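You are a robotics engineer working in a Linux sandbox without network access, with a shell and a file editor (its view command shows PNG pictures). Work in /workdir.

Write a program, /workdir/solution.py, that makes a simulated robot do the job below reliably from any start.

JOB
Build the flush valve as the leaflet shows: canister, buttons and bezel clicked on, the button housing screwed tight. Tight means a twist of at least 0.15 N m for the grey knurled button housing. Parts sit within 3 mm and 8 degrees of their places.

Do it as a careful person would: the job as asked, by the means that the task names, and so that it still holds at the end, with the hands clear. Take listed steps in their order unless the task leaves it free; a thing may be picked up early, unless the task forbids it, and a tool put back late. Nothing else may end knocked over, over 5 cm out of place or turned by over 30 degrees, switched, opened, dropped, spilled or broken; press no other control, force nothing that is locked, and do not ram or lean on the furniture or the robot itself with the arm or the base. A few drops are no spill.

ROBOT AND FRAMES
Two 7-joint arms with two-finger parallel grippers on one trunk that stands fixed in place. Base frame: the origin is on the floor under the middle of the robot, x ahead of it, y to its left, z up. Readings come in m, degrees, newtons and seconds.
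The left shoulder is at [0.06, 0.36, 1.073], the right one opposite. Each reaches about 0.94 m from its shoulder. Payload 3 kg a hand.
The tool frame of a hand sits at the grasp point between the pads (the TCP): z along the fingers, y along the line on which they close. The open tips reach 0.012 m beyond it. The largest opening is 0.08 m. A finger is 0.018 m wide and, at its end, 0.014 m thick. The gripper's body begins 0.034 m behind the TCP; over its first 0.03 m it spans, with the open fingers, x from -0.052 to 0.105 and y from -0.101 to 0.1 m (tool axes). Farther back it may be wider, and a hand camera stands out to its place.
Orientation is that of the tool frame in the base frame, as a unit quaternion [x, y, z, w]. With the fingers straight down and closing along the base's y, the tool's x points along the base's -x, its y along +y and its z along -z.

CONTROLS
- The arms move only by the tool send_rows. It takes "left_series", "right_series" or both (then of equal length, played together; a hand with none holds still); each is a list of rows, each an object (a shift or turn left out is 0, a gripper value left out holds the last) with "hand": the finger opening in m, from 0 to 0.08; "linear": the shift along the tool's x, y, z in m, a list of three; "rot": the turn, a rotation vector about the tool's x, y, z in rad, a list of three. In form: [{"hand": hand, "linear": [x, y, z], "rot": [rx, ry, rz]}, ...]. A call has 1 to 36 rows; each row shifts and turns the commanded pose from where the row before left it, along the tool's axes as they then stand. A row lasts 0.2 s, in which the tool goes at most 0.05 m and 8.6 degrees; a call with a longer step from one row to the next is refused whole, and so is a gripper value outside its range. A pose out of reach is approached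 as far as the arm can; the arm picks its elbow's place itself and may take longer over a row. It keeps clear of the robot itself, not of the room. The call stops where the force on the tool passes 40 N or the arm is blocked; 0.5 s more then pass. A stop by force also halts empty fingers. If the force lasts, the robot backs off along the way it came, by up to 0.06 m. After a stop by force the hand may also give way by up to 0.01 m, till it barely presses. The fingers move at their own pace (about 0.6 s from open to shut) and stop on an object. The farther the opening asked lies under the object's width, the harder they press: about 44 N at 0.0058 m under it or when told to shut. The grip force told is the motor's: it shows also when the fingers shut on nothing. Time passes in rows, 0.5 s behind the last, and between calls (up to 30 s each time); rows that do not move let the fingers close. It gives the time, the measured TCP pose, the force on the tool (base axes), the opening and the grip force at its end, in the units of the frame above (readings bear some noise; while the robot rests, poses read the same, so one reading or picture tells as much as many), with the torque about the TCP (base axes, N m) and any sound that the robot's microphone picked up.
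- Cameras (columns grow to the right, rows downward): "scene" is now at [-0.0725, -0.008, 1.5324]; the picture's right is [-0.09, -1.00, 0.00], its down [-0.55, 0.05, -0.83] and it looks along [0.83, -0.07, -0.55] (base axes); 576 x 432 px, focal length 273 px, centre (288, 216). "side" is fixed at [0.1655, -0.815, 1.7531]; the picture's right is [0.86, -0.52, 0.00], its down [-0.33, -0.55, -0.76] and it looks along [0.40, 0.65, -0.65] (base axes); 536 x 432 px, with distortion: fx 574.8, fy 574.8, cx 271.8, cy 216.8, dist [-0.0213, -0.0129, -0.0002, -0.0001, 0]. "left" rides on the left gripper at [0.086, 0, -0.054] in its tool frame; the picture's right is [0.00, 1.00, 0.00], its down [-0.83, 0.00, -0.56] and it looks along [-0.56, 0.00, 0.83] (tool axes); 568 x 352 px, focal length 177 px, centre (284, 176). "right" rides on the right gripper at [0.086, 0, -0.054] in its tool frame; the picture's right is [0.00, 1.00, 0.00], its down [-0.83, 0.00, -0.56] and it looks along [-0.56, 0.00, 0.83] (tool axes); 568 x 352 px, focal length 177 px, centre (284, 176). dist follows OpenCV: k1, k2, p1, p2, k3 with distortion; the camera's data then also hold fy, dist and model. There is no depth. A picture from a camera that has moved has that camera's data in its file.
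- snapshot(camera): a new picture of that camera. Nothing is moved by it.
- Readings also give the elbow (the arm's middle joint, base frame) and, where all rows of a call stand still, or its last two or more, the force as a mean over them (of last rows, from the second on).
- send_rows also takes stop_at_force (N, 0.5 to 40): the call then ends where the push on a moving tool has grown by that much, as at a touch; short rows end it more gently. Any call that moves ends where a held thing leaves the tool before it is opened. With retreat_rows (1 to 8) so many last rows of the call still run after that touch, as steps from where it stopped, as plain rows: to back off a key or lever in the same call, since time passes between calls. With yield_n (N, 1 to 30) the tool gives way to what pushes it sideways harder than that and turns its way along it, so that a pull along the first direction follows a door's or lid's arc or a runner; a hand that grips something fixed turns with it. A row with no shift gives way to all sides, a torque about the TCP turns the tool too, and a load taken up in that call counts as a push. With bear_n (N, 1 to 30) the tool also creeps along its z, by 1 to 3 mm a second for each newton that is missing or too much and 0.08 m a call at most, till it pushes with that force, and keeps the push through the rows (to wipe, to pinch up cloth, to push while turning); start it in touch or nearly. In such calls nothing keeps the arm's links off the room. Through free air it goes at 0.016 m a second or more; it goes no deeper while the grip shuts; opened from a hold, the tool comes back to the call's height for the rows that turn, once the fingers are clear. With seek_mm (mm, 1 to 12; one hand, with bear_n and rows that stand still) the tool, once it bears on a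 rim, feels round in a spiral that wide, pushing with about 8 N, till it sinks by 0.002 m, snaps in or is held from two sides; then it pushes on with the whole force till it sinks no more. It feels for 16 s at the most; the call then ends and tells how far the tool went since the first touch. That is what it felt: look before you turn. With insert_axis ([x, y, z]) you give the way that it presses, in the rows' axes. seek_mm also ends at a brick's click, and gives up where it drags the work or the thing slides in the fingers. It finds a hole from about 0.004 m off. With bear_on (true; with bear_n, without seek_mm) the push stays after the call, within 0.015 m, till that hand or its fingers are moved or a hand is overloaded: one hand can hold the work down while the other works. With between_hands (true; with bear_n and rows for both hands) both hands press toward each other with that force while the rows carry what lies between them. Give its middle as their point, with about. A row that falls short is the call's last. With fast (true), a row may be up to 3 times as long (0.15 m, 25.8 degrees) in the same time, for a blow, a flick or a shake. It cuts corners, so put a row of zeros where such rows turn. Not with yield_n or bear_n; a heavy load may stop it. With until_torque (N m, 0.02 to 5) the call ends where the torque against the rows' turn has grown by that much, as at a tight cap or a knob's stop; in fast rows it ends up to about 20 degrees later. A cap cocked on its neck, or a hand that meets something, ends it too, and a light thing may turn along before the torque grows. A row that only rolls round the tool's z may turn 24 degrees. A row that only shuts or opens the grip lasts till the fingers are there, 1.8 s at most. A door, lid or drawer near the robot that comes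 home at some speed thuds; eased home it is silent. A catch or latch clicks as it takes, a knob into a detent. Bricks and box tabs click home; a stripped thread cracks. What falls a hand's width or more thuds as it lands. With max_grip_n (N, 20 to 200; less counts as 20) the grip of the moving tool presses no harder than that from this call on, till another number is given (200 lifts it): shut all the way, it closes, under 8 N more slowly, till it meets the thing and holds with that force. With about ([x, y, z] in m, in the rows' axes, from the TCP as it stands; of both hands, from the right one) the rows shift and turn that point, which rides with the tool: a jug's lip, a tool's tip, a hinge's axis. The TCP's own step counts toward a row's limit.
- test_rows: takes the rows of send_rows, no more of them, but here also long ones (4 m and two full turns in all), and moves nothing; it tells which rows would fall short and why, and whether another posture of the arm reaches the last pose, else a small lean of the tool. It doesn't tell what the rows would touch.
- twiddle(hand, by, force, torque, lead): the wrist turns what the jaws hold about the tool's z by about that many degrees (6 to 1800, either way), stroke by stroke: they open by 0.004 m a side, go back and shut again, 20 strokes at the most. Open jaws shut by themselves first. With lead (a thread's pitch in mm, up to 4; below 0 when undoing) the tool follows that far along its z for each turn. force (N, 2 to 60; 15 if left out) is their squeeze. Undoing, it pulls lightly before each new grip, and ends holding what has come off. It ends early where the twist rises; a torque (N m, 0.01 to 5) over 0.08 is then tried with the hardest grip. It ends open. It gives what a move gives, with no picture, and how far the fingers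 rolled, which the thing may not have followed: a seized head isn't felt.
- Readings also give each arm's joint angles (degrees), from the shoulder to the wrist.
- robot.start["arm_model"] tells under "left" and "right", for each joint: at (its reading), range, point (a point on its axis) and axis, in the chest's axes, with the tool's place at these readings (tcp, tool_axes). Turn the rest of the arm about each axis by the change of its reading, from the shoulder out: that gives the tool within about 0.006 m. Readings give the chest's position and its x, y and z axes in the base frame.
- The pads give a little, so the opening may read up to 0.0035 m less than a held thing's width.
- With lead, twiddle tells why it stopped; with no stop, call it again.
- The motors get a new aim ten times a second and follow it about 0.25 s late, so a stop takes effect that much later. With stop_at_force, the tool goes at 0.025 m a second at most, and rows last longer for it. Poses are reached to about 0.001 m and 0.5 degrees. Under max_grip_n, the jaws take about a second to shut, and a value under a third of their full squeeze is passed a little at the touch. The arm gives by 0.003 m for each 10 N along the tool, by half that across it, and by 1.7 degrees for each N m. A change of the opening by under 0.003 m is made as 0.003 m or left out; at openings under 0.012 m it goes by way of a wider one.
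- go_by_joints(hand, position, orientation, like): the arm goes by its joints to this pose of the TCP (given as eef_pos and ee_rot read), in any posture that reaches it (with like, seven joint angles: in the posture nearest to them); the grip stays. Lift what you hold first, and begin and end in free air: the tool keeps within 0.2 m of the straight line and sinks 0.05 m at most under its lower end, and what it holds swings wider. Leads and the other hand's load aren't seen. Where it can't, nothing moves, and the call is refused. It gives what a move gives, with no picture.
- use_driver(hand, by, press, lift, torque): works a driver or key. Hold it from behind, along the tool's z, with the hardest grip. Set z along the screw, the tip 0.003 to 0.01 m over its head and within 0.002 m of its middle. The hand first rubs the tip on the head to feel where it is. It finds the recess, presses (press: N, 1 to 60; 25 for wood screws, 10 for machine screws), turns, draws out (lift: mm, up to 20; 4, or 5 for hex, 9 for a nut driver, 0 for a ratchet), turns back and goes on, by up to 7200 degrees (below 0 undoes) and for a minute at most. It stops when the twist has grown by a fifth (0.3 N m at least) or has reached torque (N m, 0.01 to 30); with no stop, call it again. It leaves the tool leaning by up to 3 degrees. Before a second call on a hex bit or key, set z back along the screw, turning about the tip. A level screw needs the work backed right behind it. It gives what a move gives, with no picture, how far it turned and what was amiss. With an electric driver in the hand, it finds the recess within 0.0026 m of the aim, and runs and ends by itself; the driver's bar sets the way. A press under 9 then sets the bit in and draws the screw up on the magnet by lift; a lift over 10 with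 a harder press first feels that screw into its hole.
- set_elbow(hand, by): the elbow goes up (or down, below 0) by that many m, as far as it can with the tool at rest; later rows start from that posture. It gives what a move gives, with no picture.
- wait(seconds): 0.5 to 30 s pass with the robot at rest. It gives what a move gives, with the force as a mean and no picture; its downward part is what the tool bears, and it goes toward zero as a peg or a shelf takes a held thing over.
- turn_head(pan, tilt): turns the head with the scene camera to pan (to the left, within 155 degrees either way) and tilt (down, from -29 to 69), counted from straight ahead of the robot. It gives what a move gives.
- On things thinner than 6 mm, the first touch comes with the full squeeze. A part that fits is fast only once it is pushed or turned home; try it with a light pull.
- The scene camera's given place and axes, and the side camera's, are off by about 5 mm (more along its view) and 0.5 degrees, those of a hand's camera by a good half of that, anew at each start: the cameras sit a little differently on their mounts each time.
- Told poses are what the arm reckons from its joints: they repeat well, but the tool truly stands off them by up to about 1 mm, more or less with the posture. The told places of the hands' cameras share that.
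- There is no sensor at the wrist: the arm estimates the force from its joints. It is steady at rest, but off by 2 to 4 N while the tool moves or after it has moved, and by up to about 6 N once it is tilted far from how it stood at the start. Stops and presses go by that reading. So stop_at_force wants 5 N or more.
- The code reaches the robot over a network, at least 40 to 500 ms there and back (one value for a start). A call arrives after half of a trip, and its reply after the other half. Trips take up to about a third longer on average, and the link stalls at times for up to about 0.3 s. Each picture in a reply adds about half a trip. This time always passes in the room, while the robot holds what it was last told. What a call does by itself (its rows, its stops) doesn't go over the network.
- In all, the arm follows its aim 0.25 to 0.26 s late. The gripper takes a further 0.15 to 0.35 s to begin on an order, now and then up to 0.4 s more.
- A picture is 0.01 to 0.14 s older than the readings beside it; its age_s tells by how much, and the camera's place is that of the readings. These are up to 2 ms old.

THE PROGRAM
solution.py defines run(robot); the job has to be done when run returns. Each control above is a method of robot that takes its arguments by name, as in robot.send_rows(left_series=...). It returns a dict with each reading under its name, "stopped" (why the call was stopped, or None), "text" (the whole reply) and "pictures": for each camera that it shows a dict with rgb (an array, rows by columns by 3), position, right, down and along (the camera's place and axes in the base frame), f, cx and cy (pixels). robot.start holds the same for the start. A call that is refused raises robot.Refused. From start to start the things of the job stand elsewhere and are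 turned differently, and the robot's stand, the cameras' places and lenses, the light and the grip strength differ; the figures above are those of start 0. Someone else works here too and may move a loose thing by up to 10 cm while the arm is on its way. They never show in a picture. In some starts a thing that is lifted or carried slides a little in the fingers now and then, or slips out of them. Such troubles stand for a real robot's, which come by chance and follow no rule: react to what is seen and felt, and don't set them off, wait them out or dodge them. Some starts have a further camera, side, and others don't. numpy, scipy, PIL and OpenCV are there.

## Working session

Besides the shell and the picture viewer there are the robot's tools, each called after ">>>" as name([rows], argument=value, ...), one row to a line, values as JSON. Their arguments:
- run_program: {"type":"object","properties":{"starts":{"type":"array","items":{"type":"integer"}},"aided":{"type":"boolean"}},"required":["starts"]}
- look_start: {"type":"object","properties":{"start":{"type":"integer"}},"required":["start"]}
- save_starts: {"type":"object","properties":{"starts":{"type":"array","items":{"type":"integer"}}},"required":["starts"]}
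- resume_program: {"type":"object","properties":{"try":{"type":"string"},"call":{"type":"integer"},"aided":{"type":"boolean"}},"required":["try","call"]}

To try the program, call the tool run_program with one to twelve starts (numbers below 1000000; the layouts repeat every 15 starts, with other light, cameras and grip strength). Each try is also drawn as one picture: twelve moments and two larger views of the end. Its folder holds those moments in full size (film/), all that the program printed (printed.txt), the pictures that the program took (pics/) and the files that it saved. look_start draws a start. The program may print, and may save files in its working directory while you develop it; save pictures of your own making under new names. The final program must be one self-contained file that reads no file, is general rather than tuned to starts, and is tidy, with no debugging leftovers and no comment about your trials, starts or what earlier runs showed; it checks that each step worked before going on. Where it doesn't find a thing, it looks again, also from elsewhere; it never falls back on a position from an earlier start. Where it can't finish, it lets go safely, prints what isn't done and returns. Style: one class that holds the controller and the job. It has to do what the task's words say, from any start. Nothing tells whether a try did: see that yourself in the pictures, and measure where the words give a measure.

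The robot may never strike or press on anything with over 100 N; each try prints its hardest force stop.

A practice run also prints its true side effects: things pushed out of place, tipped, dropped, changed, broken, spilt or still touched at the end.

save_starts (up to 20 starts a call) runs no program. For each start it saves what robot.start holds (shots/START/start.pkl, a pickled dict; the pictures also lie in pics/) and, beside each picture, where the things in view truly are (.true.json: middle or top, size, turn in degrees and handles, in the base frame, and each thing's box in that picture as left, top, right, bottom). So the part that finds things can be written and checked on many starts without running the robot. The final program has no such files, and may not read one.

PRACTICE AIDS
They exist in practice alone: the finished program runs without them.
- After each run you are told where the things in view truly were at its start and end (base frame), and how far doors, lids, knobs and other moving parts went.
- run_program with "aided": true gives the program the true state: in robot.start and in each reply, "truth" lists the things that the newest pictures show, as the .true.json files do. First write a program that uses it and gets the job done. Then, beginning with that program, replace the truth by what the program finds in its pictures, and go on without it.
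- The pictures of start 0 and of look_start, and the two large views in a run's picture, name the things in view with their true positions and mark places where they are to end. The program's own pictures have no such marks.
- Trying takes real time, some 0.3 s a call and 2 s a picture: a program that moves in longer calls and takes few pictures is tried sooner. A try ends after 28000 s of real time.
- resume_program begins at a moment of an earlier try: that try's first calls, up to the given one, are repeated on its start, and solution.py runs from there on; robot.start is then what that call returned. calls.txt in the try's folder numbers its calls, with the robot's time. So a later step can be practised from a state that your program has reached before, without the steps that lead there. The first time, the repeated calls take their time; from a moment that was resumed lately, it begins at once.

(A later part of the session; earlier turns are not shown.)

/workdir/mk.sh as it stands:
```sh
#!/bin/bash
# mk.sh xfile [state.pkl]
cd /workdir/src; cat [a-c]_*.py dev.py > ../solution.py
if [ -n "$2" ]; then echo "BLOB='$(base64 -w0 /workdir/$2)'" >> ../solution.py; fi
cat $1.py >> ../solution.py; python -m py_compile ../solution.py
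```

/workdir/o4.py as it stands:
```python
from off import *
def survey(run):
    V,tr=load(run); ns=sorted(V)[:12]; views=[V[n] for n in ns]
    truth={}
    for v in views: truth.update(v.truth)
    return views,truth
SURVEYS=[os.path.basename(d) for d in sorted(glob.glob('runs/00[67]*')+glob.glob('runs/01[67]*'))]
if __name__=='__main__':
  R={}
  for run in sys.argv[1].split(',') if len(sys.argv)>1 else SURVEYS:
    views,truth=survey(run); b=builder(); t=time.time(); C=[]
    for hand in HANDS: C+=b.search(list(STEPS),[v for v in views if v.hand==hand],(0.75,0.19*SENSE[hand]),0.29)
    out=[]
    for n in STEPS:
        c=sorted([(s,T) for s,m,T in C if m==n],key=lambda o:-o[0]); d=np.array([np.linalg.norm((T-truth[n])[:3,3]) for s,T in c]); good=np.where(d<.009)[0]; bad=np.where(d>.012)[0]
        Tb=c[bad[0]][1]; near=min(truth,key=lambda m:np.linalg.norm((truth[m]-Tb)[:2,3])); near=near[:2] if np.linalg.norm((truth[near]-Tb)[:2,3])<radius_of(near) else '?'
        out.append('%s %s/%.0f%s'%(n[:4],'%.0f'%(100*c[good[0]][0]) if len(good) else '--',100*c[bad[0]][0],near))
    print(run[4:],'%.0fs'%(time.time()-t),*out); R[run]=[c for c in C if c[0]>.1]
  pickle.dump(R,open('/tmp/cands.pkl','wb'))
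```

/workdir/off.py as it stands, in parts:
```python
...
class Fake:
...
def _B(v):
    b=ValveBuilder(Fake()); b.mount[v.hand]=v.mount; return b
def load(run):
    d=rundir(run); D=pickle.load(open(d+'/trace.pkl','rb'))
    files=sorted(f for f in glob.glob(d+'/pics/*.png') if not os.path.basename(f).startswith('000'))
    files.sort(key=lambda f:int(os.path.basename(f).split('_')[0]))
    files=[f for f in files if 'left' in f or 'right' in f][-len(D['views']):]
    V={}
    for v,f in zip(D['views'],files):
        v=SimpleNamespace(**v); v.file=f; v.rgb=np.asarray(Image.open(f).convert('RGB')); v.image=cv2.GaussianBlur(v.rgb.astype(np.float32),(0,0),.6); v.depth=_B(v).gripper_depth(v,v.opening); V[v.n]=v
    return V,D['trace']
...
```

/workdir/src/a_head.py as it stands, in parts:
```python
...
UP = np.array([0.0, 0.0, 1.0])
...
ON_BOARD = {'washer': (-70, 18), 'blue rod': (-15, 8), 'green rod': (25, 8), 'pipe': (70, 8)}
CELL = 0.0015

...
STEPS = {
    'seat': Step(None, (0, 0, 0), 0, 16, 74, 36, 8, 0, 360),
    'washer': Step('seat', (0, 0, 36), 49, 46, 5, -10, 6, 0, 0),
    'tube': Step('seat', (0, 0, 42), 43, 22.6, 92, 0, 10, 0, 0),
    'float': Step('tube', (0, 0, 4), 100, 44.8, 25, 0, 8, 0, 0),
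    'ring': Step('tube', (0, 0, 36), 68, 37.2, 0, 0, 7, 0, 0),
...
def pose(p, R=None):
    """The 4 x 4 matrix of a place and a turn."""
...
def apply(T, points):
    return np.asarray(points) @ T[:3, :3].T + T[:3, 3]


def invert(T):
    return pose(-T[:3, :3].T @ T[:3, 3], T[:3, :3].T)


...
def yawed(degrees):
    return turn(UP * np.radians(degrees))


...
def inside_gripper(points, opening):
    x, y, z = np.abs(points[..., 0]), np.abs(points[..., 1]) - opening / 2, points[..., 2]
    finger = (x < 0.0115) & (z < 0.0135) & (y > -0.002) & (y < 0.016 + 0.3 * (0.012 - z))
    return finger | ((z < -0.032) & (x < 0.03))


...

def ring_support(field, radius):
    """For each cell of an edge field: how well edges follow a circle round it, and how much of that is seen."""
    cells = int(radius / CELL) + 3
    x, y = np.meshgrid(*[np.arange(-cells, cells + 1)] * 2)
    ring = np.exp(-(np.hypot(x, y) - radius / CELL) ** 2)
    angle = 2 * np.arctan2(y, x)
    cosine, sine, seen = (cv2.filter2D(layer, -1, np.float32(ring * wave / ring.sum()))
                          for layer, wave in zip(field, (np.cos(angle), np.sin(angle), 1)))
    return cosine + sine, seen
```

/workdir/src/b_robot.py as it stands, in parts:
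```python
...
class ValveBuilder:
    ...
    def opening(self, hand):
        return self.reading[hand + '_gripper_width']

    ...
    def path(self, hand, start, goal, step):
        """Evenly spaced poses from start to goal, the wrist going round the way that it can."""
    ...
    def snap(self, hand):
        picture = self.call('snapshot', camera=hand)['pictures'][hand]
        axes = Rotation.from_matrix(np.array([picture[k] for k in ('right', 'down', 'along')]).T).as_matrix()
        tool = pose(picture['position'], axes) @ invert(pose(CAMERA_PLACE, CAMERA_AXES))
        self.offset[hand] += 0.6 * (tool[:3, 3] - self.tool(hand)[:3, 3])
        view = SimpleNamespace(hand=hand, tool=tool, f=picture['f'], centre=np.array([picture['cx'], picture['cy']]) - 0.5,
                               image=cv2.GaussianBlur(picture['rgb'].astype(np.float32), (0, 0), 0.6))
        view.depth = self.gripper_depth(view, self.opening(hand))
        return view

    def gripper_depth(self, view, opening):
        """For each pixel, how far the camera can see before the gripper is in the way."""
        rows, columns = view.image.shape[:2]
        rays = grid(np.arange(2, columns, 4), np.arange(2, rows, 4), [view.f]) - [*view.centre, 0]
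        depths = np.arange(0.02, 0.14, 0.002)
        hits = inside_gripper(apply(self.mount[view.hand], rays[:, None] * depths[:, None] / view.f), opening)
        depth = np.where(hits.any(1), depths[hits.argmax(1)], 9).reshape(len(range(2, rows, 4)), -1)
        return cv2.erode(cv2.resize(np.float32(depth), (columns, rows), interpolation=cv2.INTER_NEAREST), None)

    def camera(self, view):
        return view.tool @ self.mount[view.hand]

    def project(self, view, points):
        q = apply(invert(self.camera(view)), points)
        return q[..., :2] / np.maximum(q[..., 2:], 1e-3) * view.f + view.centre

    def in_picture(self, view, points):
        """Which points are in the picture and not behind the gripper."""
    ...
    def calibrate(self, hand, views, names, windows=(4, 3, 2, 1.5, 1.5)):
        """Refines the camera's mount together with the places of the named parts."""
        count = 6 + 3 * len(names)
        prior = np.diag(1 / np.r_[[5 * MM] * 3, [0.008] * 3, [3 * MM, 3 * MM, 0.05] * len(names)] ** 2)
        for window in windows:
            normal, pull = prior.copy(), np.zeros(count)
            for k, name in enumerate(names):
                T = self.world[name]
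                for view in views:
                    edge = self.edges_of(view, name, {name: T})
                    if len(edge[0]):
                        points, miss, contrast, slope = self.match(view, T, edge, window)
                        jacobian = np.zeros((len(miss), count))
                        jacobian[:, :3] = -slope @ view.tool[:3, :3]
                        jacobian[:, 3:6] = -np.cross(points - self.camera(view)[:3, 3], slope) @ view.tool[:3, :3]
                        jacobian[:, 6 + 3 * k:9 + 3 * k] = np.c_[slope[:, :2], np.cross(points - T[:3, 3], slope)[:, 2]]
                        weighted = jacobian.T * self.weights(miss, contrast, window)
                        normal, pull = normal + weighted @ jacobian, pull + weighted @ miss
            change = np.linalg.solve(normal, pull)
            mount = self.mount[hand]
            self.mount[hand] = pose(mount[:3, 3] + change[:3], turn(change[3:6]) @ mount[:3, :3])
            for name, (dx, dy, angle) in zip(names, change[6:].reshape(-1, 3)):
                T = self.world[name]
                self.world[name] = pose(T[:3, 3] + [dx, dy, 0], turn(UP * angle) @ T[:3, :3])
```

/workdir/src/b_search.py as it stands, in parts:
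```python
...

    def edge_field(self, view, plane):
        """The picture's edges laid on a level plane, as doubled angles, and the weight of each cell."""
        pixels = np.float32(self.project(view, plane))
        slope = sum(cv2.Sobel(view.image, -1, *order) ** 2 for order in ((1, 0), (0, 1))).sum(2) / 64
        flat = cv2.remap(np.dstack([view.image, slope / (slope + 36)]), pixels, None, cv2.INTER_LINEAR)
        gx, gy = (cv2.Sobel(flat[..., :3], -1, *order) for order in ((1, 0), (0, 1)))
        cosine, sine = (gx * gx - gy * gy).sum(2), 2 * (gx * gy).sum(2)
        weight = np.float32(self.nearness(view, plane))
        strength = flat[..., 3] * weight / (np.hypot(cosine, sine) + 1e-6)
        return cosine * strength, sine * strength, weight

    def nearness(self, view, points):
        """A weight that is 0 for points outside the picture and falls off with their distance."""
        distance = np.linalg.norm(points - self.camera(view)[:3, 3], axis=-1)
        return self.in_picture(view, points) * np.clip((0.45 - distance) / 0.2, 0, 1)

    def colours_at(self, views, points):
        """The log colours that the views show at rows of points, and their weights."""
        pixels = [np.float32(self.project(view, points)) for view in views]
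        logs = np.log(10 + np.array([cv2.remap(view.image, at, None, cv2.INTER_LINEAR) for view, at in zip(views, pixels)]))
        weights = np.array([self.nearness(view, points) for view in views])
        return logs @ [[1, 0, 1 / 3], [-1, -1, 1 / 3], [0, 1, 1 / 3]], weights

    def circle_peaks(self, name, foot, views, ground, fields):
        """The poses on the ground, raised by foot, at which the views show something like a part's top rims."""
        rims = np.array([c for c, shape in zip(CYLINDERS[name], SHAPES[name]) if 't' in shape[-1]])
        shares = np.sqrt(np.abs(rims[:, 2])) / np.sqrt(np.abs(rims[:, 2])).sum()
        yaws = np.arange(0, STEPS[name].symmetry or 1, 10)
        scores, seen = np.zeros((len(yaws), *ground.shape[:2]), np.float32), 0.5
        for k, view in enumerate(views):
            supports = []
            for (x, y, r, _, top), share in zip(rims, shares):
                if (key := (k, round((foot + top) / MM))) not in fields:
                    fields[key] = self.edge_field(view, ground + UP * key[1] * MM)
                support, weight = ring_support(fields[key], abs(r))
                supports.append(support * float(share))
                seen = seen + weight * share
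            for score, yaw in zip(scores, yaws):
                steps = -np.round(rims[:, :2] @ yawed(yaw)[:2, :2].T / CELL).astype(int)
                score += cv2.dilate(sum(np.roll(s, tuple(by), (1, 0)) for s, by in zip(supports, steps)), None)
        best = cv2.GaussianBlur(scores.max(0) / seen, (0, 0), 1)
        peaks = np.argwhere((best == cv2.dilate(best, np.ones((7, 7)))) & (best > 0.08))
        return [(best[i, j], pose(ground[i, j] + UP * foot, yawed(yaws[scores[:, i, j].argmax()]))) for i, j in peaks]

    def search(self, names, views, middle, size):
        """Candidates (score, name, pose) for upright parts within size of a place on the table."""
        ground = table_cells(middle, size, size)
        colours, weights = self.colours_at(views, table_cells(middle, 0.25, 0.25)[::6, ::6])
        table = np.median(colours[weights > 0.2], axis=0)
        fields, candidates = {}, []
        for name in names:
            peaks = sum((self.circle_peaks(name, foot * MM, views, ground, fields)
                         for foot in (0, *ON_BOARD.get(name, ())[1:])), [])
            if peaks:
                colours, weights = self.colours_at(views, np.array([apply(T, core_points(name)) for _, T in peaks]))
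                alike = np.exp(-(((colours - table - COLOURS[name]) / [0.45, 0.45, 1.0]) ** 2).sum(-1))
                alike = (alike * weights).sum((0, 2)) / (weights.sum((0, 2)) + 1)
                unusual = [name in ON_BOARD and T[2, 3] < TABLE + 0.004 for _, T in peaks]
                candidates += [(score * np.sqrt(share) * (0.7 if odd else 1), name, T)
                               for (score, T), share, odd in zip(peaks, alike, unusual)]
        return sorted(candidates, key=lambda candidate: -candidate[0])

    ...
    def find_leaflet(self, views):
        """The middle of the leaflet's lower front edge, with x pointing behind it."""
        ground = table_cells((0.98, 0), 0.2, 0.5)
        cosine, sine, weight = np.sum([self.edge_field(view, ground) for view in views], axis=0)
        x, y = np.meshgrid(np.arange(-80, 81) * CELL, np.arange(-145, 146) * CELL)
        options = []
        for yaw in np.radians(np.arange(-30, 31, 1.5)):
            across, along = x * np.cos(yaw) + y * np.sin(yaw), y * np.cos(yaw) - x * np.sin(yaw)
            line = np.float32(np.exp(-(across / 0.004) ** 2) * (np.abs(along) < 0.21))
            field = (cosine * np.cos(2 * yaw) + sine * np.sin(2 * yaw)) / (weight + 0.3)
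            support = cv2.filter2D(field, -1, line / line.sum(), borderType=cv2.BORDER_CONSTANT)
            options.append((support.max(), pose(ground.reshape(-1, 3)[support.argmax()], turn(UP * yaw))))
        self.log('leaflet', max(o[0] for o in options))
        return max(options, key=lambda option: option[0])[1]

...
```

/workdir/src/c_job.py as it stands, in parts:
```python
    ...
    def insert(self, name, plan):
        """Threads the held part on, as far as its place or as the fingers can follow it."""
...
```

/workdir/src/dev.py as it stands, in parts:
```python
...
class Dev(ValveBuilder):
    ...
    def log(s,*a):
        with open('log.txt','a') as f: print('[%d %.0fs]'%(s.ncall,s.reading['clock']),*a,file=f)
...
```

```bash
cd /workdir && for s in 120 122 125 131; do ls runs/018_start$s runs/018_start$s/pics | tr '\n' ' ' | cut -c1-200; echo; done; tail -3 runs/018_start121/calls.txt; cat > /tmp/t.py <<'E'
import sys,resource; sys.path.insert(0,'/workdir')
from o4 import *
views,truth=survey('017_start105'); print(resource.getrusage(0).ru_maxrss/1e3)
views=views+views[1:5]+views[7:11]
b=Dev(Fake()); b.truth=truth; b.log=print; b.park=lambda h:None; b.survey_views=lambda h,r:[v for v in views if v.hand==h]
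t=time.time(); c=time.process_time(); b.survey(list(STEPS)); print(time.time()-t,time.process_time()-c,resource.getrusage(0).ru_maxrss/1e3)
E
python /tmp/t.py
```

```text
runs/018_start120: pics printed.txt solution.py  runs/018_start120/pics: 000_left.json 000_left.png 000_right.json 000_right.png 000_scene.json 000_scene.png 000_side.json 000_side.png 005_left.json 0

runs/018_start122: pics printed.txt solution.py  runs/018_start122/pics: 000_left.json 000_left.png 000_right.json 000_right.png 000_scene.json 000_scene.png 000_side.json 000_side.png 005_left.json 0

runs/018_start125: pics printed.txt solution.py  runs/018_start125/pics: 000_left.json 000_left.png 000_right.json 000_right.png 000_scene.json 000_scene.png 000_side.json 000_side.png 005_left.json 0

runs/018_start131: pics printed.txt solution.py  runs/018_start131/pics: 000_left.json 000_left.png 000_right.json 000_right.png 000_scene.json 000_scene.png 000_side.json 000_side.png 005_left.json 0

42 79.9 s send_rows
43 80.0 s snapshot
44 85.6 s send_rows
584.544
found seat 63/62 wash 52/3 tube 43/8 floa 62/2 ring 56/23 cani 41/7 pipe 42/40 ERR10 brac 48/27 hous 45/23 gree 28/5 ERR8 blue 39/25 ERR8 smal 40/27 larg 35/31 beze 49/22
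found seat 70/63 wash 63/2 tube 57/9 floa 74/2 ring 65/21 cani 50/8 pipe 52/35 brac 54/30 hous 62/26 gree 35/5 blue 51/16 smal 50/24 larg 42/31 beze 61/23
leaflet 0.42001003664115305
72.58762502670288 72.60030151000001 631.564
```

```bash
cd /workdir && python - <<'E'
s=open('src/b_search.py').read()
i=s.index("    def edge_field"); j=s.index("    def circle_peaks")
s=s[:i]+'''    def edge_field(self, view, plane):
        """The picture's edges laid on a level map, as doubled angles, and the weight of each cell."""
        corner = apply(invert(self.camera(view)), plane[0, 0])
        lens = np.array([[view.f, 0, view.centre[0]], [0, view.f, view.centre[1]], [0, 0, 1]])
        warp = lens @ np.c_[self.camera(view)[:2, :3].T * CELL, corner]
        flat, strength, depth = (
            cv2.warpPerspective(layer, warp, plane.shape[1::-1], flags=cv2.INTER_LINEAR | cv2.WARP_INVERSE_MAP)
            for layer in (view.image, view.strength, view.depth))
        gx, gy = (cv2.Sobel(flat, -1, *order) for order in ((1, 0), (0, 1)))
        cosine, sine = (cv2.transform(layer, np.ones((1, 3))) for layer in (gx * gx - gy * gy, 2 * gx * gy))
        weight = self.nearness(view, plane) * cv2.erode(np.float32(depth > 1), None)
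        strength *= weight / (np.hypot(cosine, sine) + 1e-6)
        return cosine * strength, sine * strength, weight

    def nearness(self, view, points):
        """A weight that falls off with the distance from the camera."""
        rays = np.float32(points - self.camera(view)[:3, 3])
        return np.clip((0.45 - np.sqrt(np.einsum('...i,...i', rays, rays))) / 0.2, 0, 1)

    def colours_at(self, views, points):
        """The log colours that the views show at rows of points, and their weights."""
        logs = np.log([10 + cv2.remap(view.image, np.float32(self.project(view, points)), None, cv2.INTER_LINEAR)
                       for view in views])
        weights = np.array([self.nearness(view, points) * self.in_picture(view, points) for view in views])
        return logs @ np.float32([[1, 0, 1 / 3], [-1, -1, 1 / 3], [0, 1, 1 / 3]]), weights

'''+s[j:]
s=s.replace("def circle_peaks(self, name, foot, views, ground, fields)","def circle_peaks(self, name, foot, views, ground)")
i=s.index("        for k, view in enumerate(views):\n            supports"); j=s.index("                supports.append")
s=s[:i]+'''        for view in views:
            fields, supports = {top: self.edge_field(view, ground + UP * (foot + top)) for top in set(rims[:, 4])}, []
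            for (x, y, r, _, top), share in zip(rims, shares):
                support, weight = ring_support(fields[top], abs(r))
'''+s[j:]
s=s.replace("fields, candidates = {}, []","candidates = []").replace("views, ground, fields)","views, ground)")
s=s.replace("& (best > 0.08))\n        return [(best[i, j], pose(ground[i, j] + UP * foot, yawed(yaws[scores[:, i, j].argmax()]))) for i, j in peaks]",
"& (best > 0.1))\n        return [(best[i, j], pose(ground[i, j] + UP * foot, yawed(yaws[scores[:, i, j].argmax()])))\n                for i, j in sorted(peaks, key=lambda peak: -best[tuple(peak)])[:100]]")
s=s.replace("np.sum([self.edge_field(view, ground) for view in views], axis=0)","sum(np.array(self.edge_field(view, ground)) for view in views)")
s=s.replace("np.arange(-80, 81) * CELL, np.arange(-145, 146) * CELL","np.arange(-0.12, 0.121, CELL), np.arange(-0.22, 0.221, CELL)").replace("[::6, ::6]","[::5, ::5]")
open('src/b_search.py','w').write(s)
s=open('src/a_head.py').read().replace("CELL = 0.0015","CELL = 0.002")
s=s.replace('''def ring_support''','''def edge_strength(image):
    """Near 1 on a clear edge and near 0 on a plain surface."""
    slope = sum(cv2.Sobel(image, -1, *order) ** 2 for order in ((1, 0), (0, 1))).sum(2) / 64
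    return slope / (slope + 36)


def ring_support''')
open('src/a_head.py','w').write(s)
s=open('src/b_robot.py').read()
s=s.replace("view.depth = self.gripper_depth(view, self.opening(hand))","view.strength, view.depth = edge_strength(view.image), self.gripper_depth(view, self.opening(hand))")
s=s.replace("""        hits = inside_gripper(apply(self.mount[view.hand], rays[:, None] * depths[:, None] / view.f), opening)
""","""        hits = np.array([inside_gripper(apply(self.mount[view.hand], rays * d / view.f), opening) for d in depths]).T
""")
open('src/b_robot.py','w').write(s)
o=open('off.py').read()
o=o.replace("def load(run):","def load(run,sel=None):").replace("        v=SimpleNamespace(**v); v.file=f;","        if sel is not None and not sel(len(V),v['n']): continue\n        v=SimpleNamespace(**v); v.file=f;").replace("v.depth=_B(v)","v.strength=edge_strength(v.image); v.depth=_B(v)")
open('off.py','w').write(o)
o=open('o4.py').read().replace("V,tr=load(run); ns=sorted(V)[:12]","k=12 if run<'018' else 20; V,tr=load(run,lambda i,n:i<k); ns=sorted(V)"); open('o4.py','w').write(o)
E
python /tmp/t.py
```

```text
160.212
found seat 63/61 wash 51/2 tube 43/8 floa 62/2 ring 57/22 cani 40/7 pipe 41/38 ERR10 brac 46/25 hous 44/23 gree 24/3 ERR8 blue 36/23 ERR8 smal 39/29 larg 32/30 beze 49/22
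found seat 68/63 wash 60/2 tube 54/9 floa 70/2 ring 62/22 cani 47/9 pipe 52/36 brac 52/28 hous 56/23 gree 29/4 blue 48/15 smal 49/24 larg 37/29 beze 58/22
leaflet 0.4293033195783158
34.28113079071045 34.15009677 198.896
```

```bash
cd /workdir && rm -rf runs/018_*; ./mk.sh x4
```

```text
(no output)
```

>>> run_program(starts=[120,121,122,123,124,125,126,127,128,129], aided=true)

```text
start 120: the program ran to its end; ended at 675 s after 382 calls; force stops 0; side effects: none; picture: runs/019_start120/film.png
truly, at the start (base frame, m): valve seat middle [0.748, 0.018, 0.782], turned -122.0 degrees; red seal washer middle [0.796, -0.209, 0.761], turned -96.0 degrees; black piston tube middle [0.863, 0.108, 0.792], turned -74.0 degrees; yellow float middle [0.704, 0.176, 0.756], turned -95.0 degrees; steel weight ring middle [0.631, 0.098, 0.745], turned -100.0 degrees; white overflow pipe middle [0.781, -0.349, 0.81], turned -96.0 degrees; orange pipe brace middle [0.713, 0.311, 0.745], turned -80.0 degrees; blue push rod middle [0.79, -0.264, 0.763], turned -96.0 degrees; green push rod middle [0.786, -0.304, 0.763], turned -96.0 degrees; blue valve canister middle [0.808, 0.308, 0.796], turned -116.0 degrees; grey knurled button housing middle [0.593, 0.28, 0.76], turned -95.0 degrees; large flush button middle [0.647, -0.113, 0.749], turned -114.0 degrees; small flush button middle [0.713, -0.237, 0.749], turned -81.0 degrees; chrome button bezel middle [0.575, -0.167, 0.756], turned -99.0 degrees; valve parts board middle [0.789, -0.279, 0.755], turned -96.0 degrees
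truly, at the end (base frame, m): valve seat middle [0.718, -0.006, 0.782], turned -124.0 degrees; red seal washer middle [0.726, 0.007, 0.779], turned -92.0 degrees; black piston tube middle [0.726, 0.007, 0.834], turned -87.0 degrees; yellow float middle [0.725, 0.007, 0.802], turned -110.0 degrees; steel weight ring middle [0.726, 0.007, 0.823], turned -104.0 degrees; white overflow pipe middle [0.693, -0.04, 0.825], turned -45.0 degrees; orange pipe brace middle [0.707, -0.015, 0.866], turned 51.0 degrees; blue push rod middle [0.79, -0.264, 0.763], turned -96.0 degrees; green push rod middle [0.753, -0.109, 0.745], turned -164.0 degrees; blue valve canister middle [0.726, 0.007, 0.832], turned -149.0 degrees; grey knurled button housing middle [0.726, 0.007, 0.891], turned -114.0 degrees; large flush button middle [0.647, -0.113, 0.749], turned -114.0 degrees; small flush button middle [0.713, -0.237, 0.749], turned -81.0 degrees; chrome button bezel middle [0.575, -0.167, 0.756], turned -99.0 degrees; valve parts board middle [0.789, -0.279, 0.755], turned -96.0 degrees
aise Trouble(f'the {name} is not to be found')
<run_path>.Trouble: the green rod is not to be found

start 121: the program ran to its end; ended at 146 s after 67 calls; force stops 0; side effects: none; picture: runs/019_start121/film.png
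truly, at the start (base frame, m): valve seat middle [0.749, -0.016, 0.782], turned -57.0 degrees; red seal washer middle [0.801, -0.245, 0.761], turned -94.0 degrees; black piston tube middle [0.932, 0.15, 0.792], turned -123.0 degrees; yellow float middle [0.712, 0.119, 0.756], turned -93.0 degrees; steel weight ring middle [0.624, 0.054, 0.745], turned -52.0 degrees; white overflow pipe middle [0.792, -0.385, 0.81], turned -94.0 degrees; orange pipe brace middle [0.724, 0.266, 0.745], turned -121.0 degrees; blue push rod middle [0.798, -0.3, 0.763], turned -94.0 degrees; green push rod middle [0.795, -0.34, 0.763], turned -94.0 degrees; blue valve canister middle [0.827, 0.283, 0.796], turned -67.0 degrees; grey knurled button housing middle [0.581, 0.314, 0.76], turned -75.0 degrees; large flush button middle [0.834, -0.134, 0.749], turned -76.0 degrees; small flush button middle [0.673, -0.238, 0.749], turned -90.0 degrees; chrome button bezel middle [0.586, -0.119, 0.756], turned -84.0 degrees; valve parts board middle [0.797, -0.315, 0.755], turned -94.0 degrees; leaflet middle [0.987, -0.127, 0.873], turned -90.0 degrees
truly, at the end (base frame, m): valve seat middle [0.749, -0.016, 0.782], turned -57.0 degrees; red seal washer middle [0.741, -0.004, 0.779], turned -114.0 degrees; black piston tube middle [0.932, 0.15, 0.792], turned -123.0 degrees; yellow float middle [0.712, 0.119, 0.756], turned -93.0 degrees; steel weight ring middle [0.624, 0.054, 0.745], turned -52.0 degrees; white overflow pipe middle [0.792, -0.385, 0.81], turned -94.0 degrees; orange pipe brace middle [0.724, 0.266, 0.745], turned -121.0 degrees; blue push rod middle [0.798, -0.3, 0.763], turned -94.0 degrees; green push rod middle [0.795, -0.34, 0.763], turned -94.0 degrees; blue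 valve canister middle [0.827, 0.283, 0.796], turned -67.0 degrees; grey knurled button housing middle [0.581, 0.314, 0.76], turned -75.0 degrees; large flush button middle [0.834, -0.134, 0.749], turned -76.0 degrees; small flush button middle [0.673, -0.238, 0.749], turned -90.0 degrees; chrome button bezel middle [0.586, -0.119, 0.756], turned -84.0 degrees; leaflet middle [0.987, -0.127, 0.873], turned -90.0 degrees; valve parts board middle [0.797, -0.315, 0.755], turned -94.0 degrees
no arm can take the {name} to its place')
<run_path>.Trouble: no arm can take the tube to its place

start 122: the program ran to its end; ended at 877 s after 491 calls; force stops 0; side effects: none; picture: runs/019_start122/film.png
truly, at the start (base frame, m): valve seat middle [0.709, 0.003, 0.782], turned -82.0 degrees; red seal washer middle [0.849, -0.187, 0.761], turned -89.0 degrees; black piston tube middle [0.823, 0.183, 0.792], turned -109.0 degrees; yellow float middle [0.595, 0.073, 0.756], turned -108.0 degrees; steel weight ring middle [0.653, 0.14, 0.745], turned -94.0 degrees; white overflow pipe middle [0.852, -0.327, 0.81], turned -89.0 degrees; orange pipe brace middle [0.747, 0.302, 0.745], turned -68.0 degrees; blue push rod middle [0.85, -0.242, 0.763], turned -89.0 degrees; green push rod middle [0.851, -0.282, 0.763], turned -89.0 degrees; blue valve canister middle [0.911, 0.174, 0.796], turned -87.0 degrees; grey knurled button housing middle [0.61, 0.32, 0.76], turned -66.0 degrees; large flush button middle [0.778, -0.101, 0.749], turned -61.0 degrees; small flush button middle [0.776, -0.205, 0.749], turned -83.0 degrees; chrome button bezel middle [0.611, -0.249, 0.756], turned -95.0 degrees; valve parts board middle [0.85, -0.257, 0.755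], turned -89.0 degrees
truly, at the end (base frame, m): valve seat middle [0.712, 0.004, 0.782], turned -86.0 degrees; black piston tube middle [0.711, 0.019, 0.834], turned -130.0 degrees; yellow float middle [0.712, 0.019, 0.802], turned -113.0 degrees; white overflow pipe middle [0.711, -0.039, 0.825], turned 4.0 degrees; orange pipe brace middle [0.709, -0.009, 0.866], turned -96.0 degrees; blue valve canister middle [0.712, 0.02, 0.832], turned -98.0 degrees; grey knurled button housing middle [0.712, 0.02, 0.891], turned -80.0 degrees; large flush button middle [0.711, 0.03, 0.925], turned -110.0 degrees; chrome button bezel middle [0.712, 0.02, 0.912], turned -79.0 degrees; valve parts board middle [0.85, -0.257, 0.755], turned -89.0 degrees
done 877.2 5 1

start 123: the program ran to its end; ended at 757 s after 440 calls; force stops 0; side effects: none; picture: runs/019_start123/film.png
truly, at the start (base frame, m): valve seat middle [0.72, -0.008, 0.782], turned -77.0 degrees; red seal washer middle [0.861, -0.191, 0.761], turned -93.0 degrees; black piston tube middle [0.827, 0.12, 0.792], turned -91.0 degrees; yellow float middle [0.733, 0.151, 0.756], turned -83.0 degrees; steel weight ring middle [0.648, 0.143, 0.745], turned -105.0 degrees; white overflow pipe middle [0.855, -0.33, 0.81], turned -93.0 degrees; orange pipe brace middle [0.669, 0.301, 0.745], turned -85.0 degrees; blue push rod middle [0.859, -0.246, 0.763], turned -93.0 degrees; green push rod middle [0.857, -0.286, 0.763], turned -93.0 degrees; blue valve canister middle [0.853, 0.26, 0.796], turned -74.0 degrees; grey knurled button housing middle [0.596, 0.283, 0.76], turned -94.0 degrees; large flush button middle [0.786, -0.112, 0.749], turned -113.0 degrees; small flush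 button middle [0.784, -0.24, 0.749], turned -113.0 degrees; chrome button bezel middle [0.63, -0.139, 0.756], turned -53.0 degrees; valve parts board middle [0.858, -0.261, 0.755], turned -93.0 degrees
truly, at the end (base frame, m): valve seat middle [0.718, -0.009, 0.782], turned -82.0 degrees; red seal washer middle [0.717, 0.006, 0.779], turned -80.0 degrees; black piston tube middle [0.717, 0.006, 0.834], turned -107.0 degrees; yellow float middle [0.716, 0.006, 0.802], turned -119.0 degrees; steel weight ring middle [0.717, 0.005, 0.823], turned -117.0 degrees; white overflow pipe middle [0.721, -0.052, 0.825], turned 8.0 degrees; orange pipe brace middle [0.717, -0.023, 0.866], turned -92.0 degrees; blue push rod middle [0.716, 0.015, 0.91], turned -42.0 degrees; blue valve canister middle [0.718, 0.006, 0.832], turned -112.0 degrees; grey knurled button housing middle [0.718, 0.006, 0.891], turned -77.0 degrees; large flush button middle [0.716, 0.015, 0.925], turned -163.0 degrees; small flush button middle [0.721, -0.007, 0.925], turned -14.0 degrees; chrome button bezel middle [0.718, 0.006, 0.912], turned -77.0 degrees; valve parts board middle [0.858, -0.261, 0.755], turned -92.0 degrees
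done 757.2 5 1

start 124: the program ran to its end; ended at 695 s after 384 calls; force stops 0; side effects: none; picture: runs/019_start124/film.png
truly, at the start (base frame, m): valve seat middle [0.721, -0.014, 0.782], turned -102.0 degrees; red seal washer middle [0.837, -0.17, 0.761], turned -82.0 degrees; black piston tube middle [0.836, 0.088, 0.792], turned -70.0 degrees; yellow float middle [0.706, 0.166, 0.756], turned -118.0 degrees; steel weight ring middle [0.601, 0.076, 0.745], turned -98.0 degrees; white overflow pipe middle [0.857, -0.309, 0.81], turned -82.0 degrees; orange pipe brace middle [0.722, 0.295, 0.745], turned -85.0 degrees; blue push rod middle [0.845, -0.224, 0.763], turned -82.0 degrees; green push rod middle [0.851, -0.264, 0.763], turned -82.0 degrees; blue valve canister middle [0.823, 0.274, 0.796], turned -73.0 degrees; grey knurled button housing middle [0.616, 0.282, 0.76], turned -108.0 degrees; large flush button middle [0.586, -0.122, 0.749], turned -54.0 degrees; small flush button middle [0.815, -0.107, 0.749], turned -57.0 degrees; chrome button bezel middle [0.614, -0.26, 0.756], turned -110.0 degrees; valve parts board middle [0.847, -0.239, 0.755], turned -82.0 degrees
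truly, at the end (base frame, m): valve seat middle [0.706, 0.007, 0.782], turned -171.0 degrees; black piston tube middle [0.721, 0.01, 0.834], turned -153.0 degrees; yellow float middle [0.72, 0.01, 0.802], turned 114.0 degrees; white overflow pipe middle [0.663, 0.004, 0.825], turned -81.0 degrees; orange pipe brace middle [0.692, 0.01, 0.866], turned -178.0 degrees; blue push rod middle [0.845, -0.225, 0.763], turned -82.0 degrees; green push rod middle [0.851, -0.264, 0.763], turned -82.0 degrees; blue valve canister middle [0.722, 0.011, 0.832], turned 178.0 degrees; grey knurled button housing middle [0.722, 0.011, 0.891], turned -171.0 degrees; large flush button middle [0.586, -0.122, 0.749], turned -54.0 degrees; small flush button middle [0.815, -0.107, 0.749], turned -57.0 degrees; chrome button bezel middle [0.614, -0.26, 0.756], turned -110.0 degrees; valve parts board middle [0.847, -0.239, 0.755], turned -82.0 degrees; leaflet middle [1.051, -0.078, 0.873], turned -76.0 degrees
  raise Trouble(f'the {name} is not where it was')
<run_path>.Trouble: the seat is not where it was

start 125: the program ran to its end; ended at 175 s after 79 calls; force stops 0; side effects: flushv seal is still touched; picture: runs/019_start125/film.png
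truly, at the start (base frame, m): valve seat middle [0.751, 0.03, 0.782], turned -125.0 degrees; red seal washer middle [0.837, -0.105, 0.761], turned -103.0 degrees; black piston tube middle [0.857, 0.207, 0.792], turned -86.0 degrees; yellow float middle [0.748, 0.169, 0.756], turned -82.0 degrees; steel weight ring middle [0.621, 0.128, 0.745], turned -101.0 degrees; white overflow pipe middle [0.805, -0.241, 0.81], turned -103.0 degrees; orange pipe brace middle [0.762, 0.34, 0.745], turned -63.0 degrees; blue push rod middle [0.824, -0.159, 0.763], turned -103.0 degrees; green push rod middle [0.815, -0.198, 0.763], turned -103.0 degrees; blue valve canister middle [0.932, 0.164, 0.796], turned -99.0 degrees; grey knurled button housing middle [0.612, 0.246, 0.76], turned -63.0 degrees; large flush button middle [0.623, -0.056, 0.749], turned -108.0 degrees; small flush button middle [0.735, -0.13, 0.749], turned -75.0 degrees; chrome button bezel middle [0.576, -0.127, 0.756], turned -91.0 degrees; valve parts board middle [0.821, -0.173, 0.755], turned -103.0 degrees
truly, at the end (base frame, m): valve seat middle [0.742, 0.053, 0.782], turned -125.0 degrees; red seal washer middle [0.731, 0.019, 0.841], turned -88.0 degrees; black piston tube middle [0.857, 0.207, 0.792], turned -86.0 degrees; yellow float middle [0.748, 0.169, 0.756], turned -82.0 degrees; steel weight ring middle [0.621, 0.128, 0.745], turned -101.0 degrees; white overflow pipe middle [0.805, -0.241, 0.81], turned -103.0 degrees; orange pipe brace middle [0.762, 0.34, 0.745], turned -63.0 degrees; blue push rod middle [0.824, -0.159, 0.763], turned -103.0 degrees; green push rod middle [0.815, -0.197, 0.763], turned -103.0 degrees; blue valve canister middle [0.932, 0.164, 0.796], turned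 -99.0 degrees; grey knurled button housing middle [0.612, 0.246, 0.76], turned -63.0 degrees; large flush button middle [0.623, -0.056, 0.749], turned -108.0 degrees; small flush button middle [0.735, -0.13, 0.749], turned -75.0 degrees; chrome button bezel middle [0.576, -0.127, 0.756], turned -91.0 degrees; valve parts board middle [0.821, -0.173, 0.755], turned -103.0 degrees; leaflet middle [1.076, -0.133, 0.873], turned -98.0 degrees
  raise Trouble(f'the {name} is not where it was')
<run_path>.Trouble: the seat is not where it was

start 126: the program ran to its end; ended at 812 s after 512 calls; force stops 0; side effects: none; picture: runs/019_start126/film.png
truly, at the start (base frame, m): valve seat middle [0.777, 0.001, 0.782], turned -110.0 degrees; red seal washer middle [0.848, -0.248, 0.761], turned -111.0 degrees; black piston tube middle [0.861, 0.143, 0.792], turned -81.0 degrees; yellow float middle [0.703, 0.192, 0.756], turned -88.0 degrees; steel weight ring middle [0.578, 0.107, 0.745], turned -74.0 degrees; white overflow pipe middle [0.798, -0.379, 0.81], turned -111.0 degrees; orange pipe brace middle [0.788, 0.297, 0.745], turned -90.0 degrees; blue push rod middle [0.828, -0.3, 0.763], turned -111.0 degrees; green push rod middle [0.814, -0.337, 0.763], turned -111.0 degrees; blue valve canister middle [0.872, 0.253, 0.796], turned -99.0 degrees; grey knurled button housing middle [0.636, 0.256, 0.76], turned -90.0 degrees; large flush button middle [0.734, -0.11, 0.749], turned -93.0 degrees; small flush button middle [0.718, -0.217, 0.749], turned -91.0 degrees; chrome button bezel middle [0.6, -0.133, 0.756], turned -107.0 degrees; valve parts board middle [0.823, -0.314, 0.755], turned -111.0 degrees
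truly, at the end (base frame, m): valve seat middle [0.743, 0.006, 0.782], turned -116.0 degrees; red seal washer middle [0.75, 0.019, 0.779], turned -96.0 degrees; black piston tube middle [0.75, 0.019, 0.834], turned -142.0 degrees; yellow float middle [0.749, 0.019, 0.802], turned -116.0 degrees; steel weight ring middle [0.749, 0.018, 0.823], turned -80.0 degrees; white overflow pipe middle [0.722, -0.031, 0.825], turned -53.0 degrees; orange pipe brace middle [0.733, -0.005, 0.866], turned -122.0 degrees; blue push rod middle [0.752, 0.028, 0.91], turned -85.0 degrees; green push rod middle [0.744, 0.007, 0.91], turned -84.0 degrees; blue valve canister middle [0.749, 0.019, 0.832], turned -133.0 degrees; grey knurled button housing middle [0.749, 0.019, 0.891], turned -109.0 degrees; large flush button middle [0.752, 0.028, 0.925], turned -133.0 degrees; small flush button middle [0.744, 0.007, 0.925], turned -44.0 degrees; chrome button bezel middle [0.749, 0.019, 0.912], turned -110.0 degrees; valve parts board middle [0.823, -0.314, 0.755], turned -111.0 degrees
done 811.5 5 1

start 127: the program ran to its end; ended at 810 s after 465 calls; force stops 0; side effects: none; picture: runs/019_start127/film.png
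truly, at the start (base frame, m): valve seat middle [0.785, -0.039, 0.782], turned -95.0 degrees; red seal washer middle [0.833, -0.24, 0.761], turned -115.0 degrees; black piston tube middle [0.871, 0.073, 0.792], turned -84.0 degrees; yellow float middle [0.66, 0.067, 0.756], turned -69.0 degrees; steel weight ring middle [0.577, 0.099, 0.745], turned -63.0 degrees; white overflow pipe middle [0.774, -0.367, 0.81], turned -115.0 degrees; orange pipe brace middle [0.767, 0.316, 0.745], turned -82.0 degrees; blue push rod middle [0.81, -0.29, 0.763], turned -115.0 degrees; green push rod middle [0.793, -0.326, 0.763], turned -115.0 degrees; blue valve canister middle [0.917, 0.17, 0.796], turned -79.0 degrees; grey knurled button housing middle [0.596, 0.233, 0.76], turned -90.0 degrees; large flush button middle [0.638, -0.074, 0.749], turned -76.0 degrees; small flush button middle [0.783, -0.169, 0.749], turned -83.0 degrees; chrome button bezel middle [0.644, -0.154, 0.756], turned -50.0 degrees; valve parts board middle [0.804, -0.303, 0.755], turned -115.0 degrees
truly, at the end (base frame, m): valve seat middle [0.748, -0.022, 0.782], turned -113.0 degrees; red seal washer middle [0.754, -0.009, 0.779], turned -105.0 degrees; black piston tube middle [0.754, -0.009, 0.834], turned -121.0 degrees; yellow float middle [0.753, -0.009, 0.802], turned -90.0 degrees; steel weight ring middle [0.753, -0.008, 0.823], turned -99.0 degrees; white overflow pipe middle [0.728, -0.061, 0.825], turned -53.0 degrees; orange pipe brace middle [0.739, -0.034, 0.866], turned -122.0 degrees; blue push rod middle [0.757, -0.001, 0.91], turned -97.0 degrees; green push rod middle [0.749, -0.023, 0.91], turned -92.0 degrees; blue valve canister middle [0.753, -0.01, 0.832], turned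 -127.0 degrees; grey knurled button housing middle [0.753, -0.01, 0.891], turned -109.0 degrees; large flush button middle [0.757, -0.001, 0.925], turned -69.0 degrees; small flush button middle [0.749, -0.023, 0.925], turned -111.0 degrees; chrome button bezel middle [0.754, -0.01, 0.912], turned -109.0 degrees; valve parts board middle [0.804, -0.303, 0.755], turned -115.0 degrees
done 809.5 5 1

start 128: the program ran to its end; ended at 372 s after 156 calls; force stops 0; side effects: none; picture: runs/019_start128/film.png
truly, at the start (base frame, m): valve seat middle [0.786, 0.011, 0.782], turned -90.0 degrees; red seal washer middle [0.833, -0.121, 0.761], turned -82.0 degrees; black piston tube middle [0.826, 0.123, 0.792], turned -75.0 degrees; yellow float middle [0.732, 0.141, 0.756], turned -80.0 degrees; steel weight ring middle [0.636, 0.081, 0.745], turned -59.0 degrees; white overflow pipe middle [0.852, -0.26, 0.81], turned -82.0 degrees; orange pipe brace middle [0.701, 0.323, 0.745], turned -94.0 degrees; blue push rod middle [0.841, -0.176, 0.763], turned -82.0 degrees; green push rod middle [0.846, -0.215, 0.763], turned -82.0 degrees; blue valve canister middle [0.843, 0.285, 0.796], turned -61.0 degrees; grey knurled button housing middle [0.595, 0.261, 0.76], turned -60.0 degrees; large flush button middle [0.733, -0.141, 0.749], turned -56.0 degrees; small flush button middle [0.69, -0.274, 0.749], turned -84.0 degrees; chrome button bezel middle [0.626, -0.174, 0.756], turned -118.0 degrees; valve parts board middle [0.843, -0.191, 0.755], turned -82.0 degrees
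truly, at the end (base frame, m): valve seat middle [0.757, -0.013, 0.782], turned -91.0 degrees; red seal washer middle [0.758, 0.002, 0.779], turned -92.0 degrees; black piston tube middle [0.833, 0.124, 0.757], turned -29.0 degrees; yellow float middle [0.732, 0.141, 0.756], turned -80.0 degrees; steel weight ring middle [0.636, 0.081, 0.745], turned -59.0 degrees; white overflow pipe middle [0.852, -0.26, 0.81], turned -82.0 degrees; orange pipe brace middle [0.701, 0.323, 0.745], turned -94.0 degrees; blue push rod middle [0.841, -0.176, 0.763], turned -82.0 degrees; blue valve canister middle [0.843, 0.285, 0.796], turned -61.0 degrees; grey knurled button housing middle [0.595, 0.261, 0.76], turned -60.0 degrees; large flush button middle [0.733, -0.141, 0.749], turned -56.0 degrees; small flush button middle [0.69, -0.274, 0.749], turned -84.0 degrees; chrome button bezel middle [0.626, -0.174, 0.756], turned -118.0 degrees
    raise Trouble(f'the {name} is not to be found')
<run_path>.Trouble: the tube is not to be found

start 129: the program ran to its end; ended at 781 s after 447 calls; force stops 1, the hardest at 40 N; side effects: none; picture: runs/019_start129/film.png
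truly, at the start (base frame, m): valve seat middle [0.757, -0.013, 0.782], turned -127.0 degrees; red seal washer middle [0.84, -0.189, 0.761], turned -57.0 degrees; black piston tube middle [0.84, 0.133, 0.792], turned -67.0 degrees; yellow float middle [0.75, 0.149, 0.756], turned -76.0 degrees; steel weight ring middle [0.654, 0.12, 0.745], turned -124.0 degrees; white overflow pipe middle [0.915, -0.307, 0.81], turned -57.0 degrees; orange pipe brace middle [0.688, 0.266, 0.745], turned -55.0 degrees; blue push rod middle [0.869, -0.235, 0.763], turned -57.0 degrees; green push rod middle [0.891, -0.269, 0.763], turned -57.0 degrees; blue valve canister middle [0.813, 0.276, 0.796], turned -104.0 degrees; grey knurled button housing middle [0.571, 0.259, 0.76], turned -79.0 degrees; large flush button middle [0.627, -0.104, 0.749], turned -65.0 degrees; small flush button middle [0.724, -0.154, 0.749], turned -85.0 degrees; chrome button bezel middle [0.633, -0.206, 0.756], turned -111.0 degrees; valve parts board middle [0.877, -0.248, 0.755], turned -57.0 degrees
truly, at the end (base frame, m): valve seat middle [0.719, -0.012, 0.782], turned -131.0 degrees; red seal washer middle [0.729, -0.001, 0.779], turned -35.0 degrees; black piston tube middle [0.728, -0.001, 0.834], turned -73.0 degrees; yellow float middle [0.729, -0.001, 0.802], turned -133.0 degrees; steel weight ring middle [0.728, -0.002, 0.823], turned -135.0 degrees; white overflow pipe middle [0.688, -0.043, 0.825], turned -12.0 degrees; orange pipe brace middle [0.707, -0.02, 0.866], turned 42.0 degrees; blue push rod middle [0.733, 0.007, 0.91], turned -38.0 degrees; green push rod middle [0.72, -0.011, 0.91], turned -35.0 degrees; blue valve canister middle [0.728, 0.0, 0.832], turned -142.0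 degrees; grey knurled button housing middle [0.728, 0.0, 0.891], turned -124.0 degrees; large flush button middle [0.733, 0.007, 0.925], turned -61.0 degrees; small flush button middle [0.72, -0.011, 0.925], turned -124.0 degrees; chrome button bezel middle [0.728, 0.0, 0.912], turned -126.0 degrees
done 781.1 6 2
```

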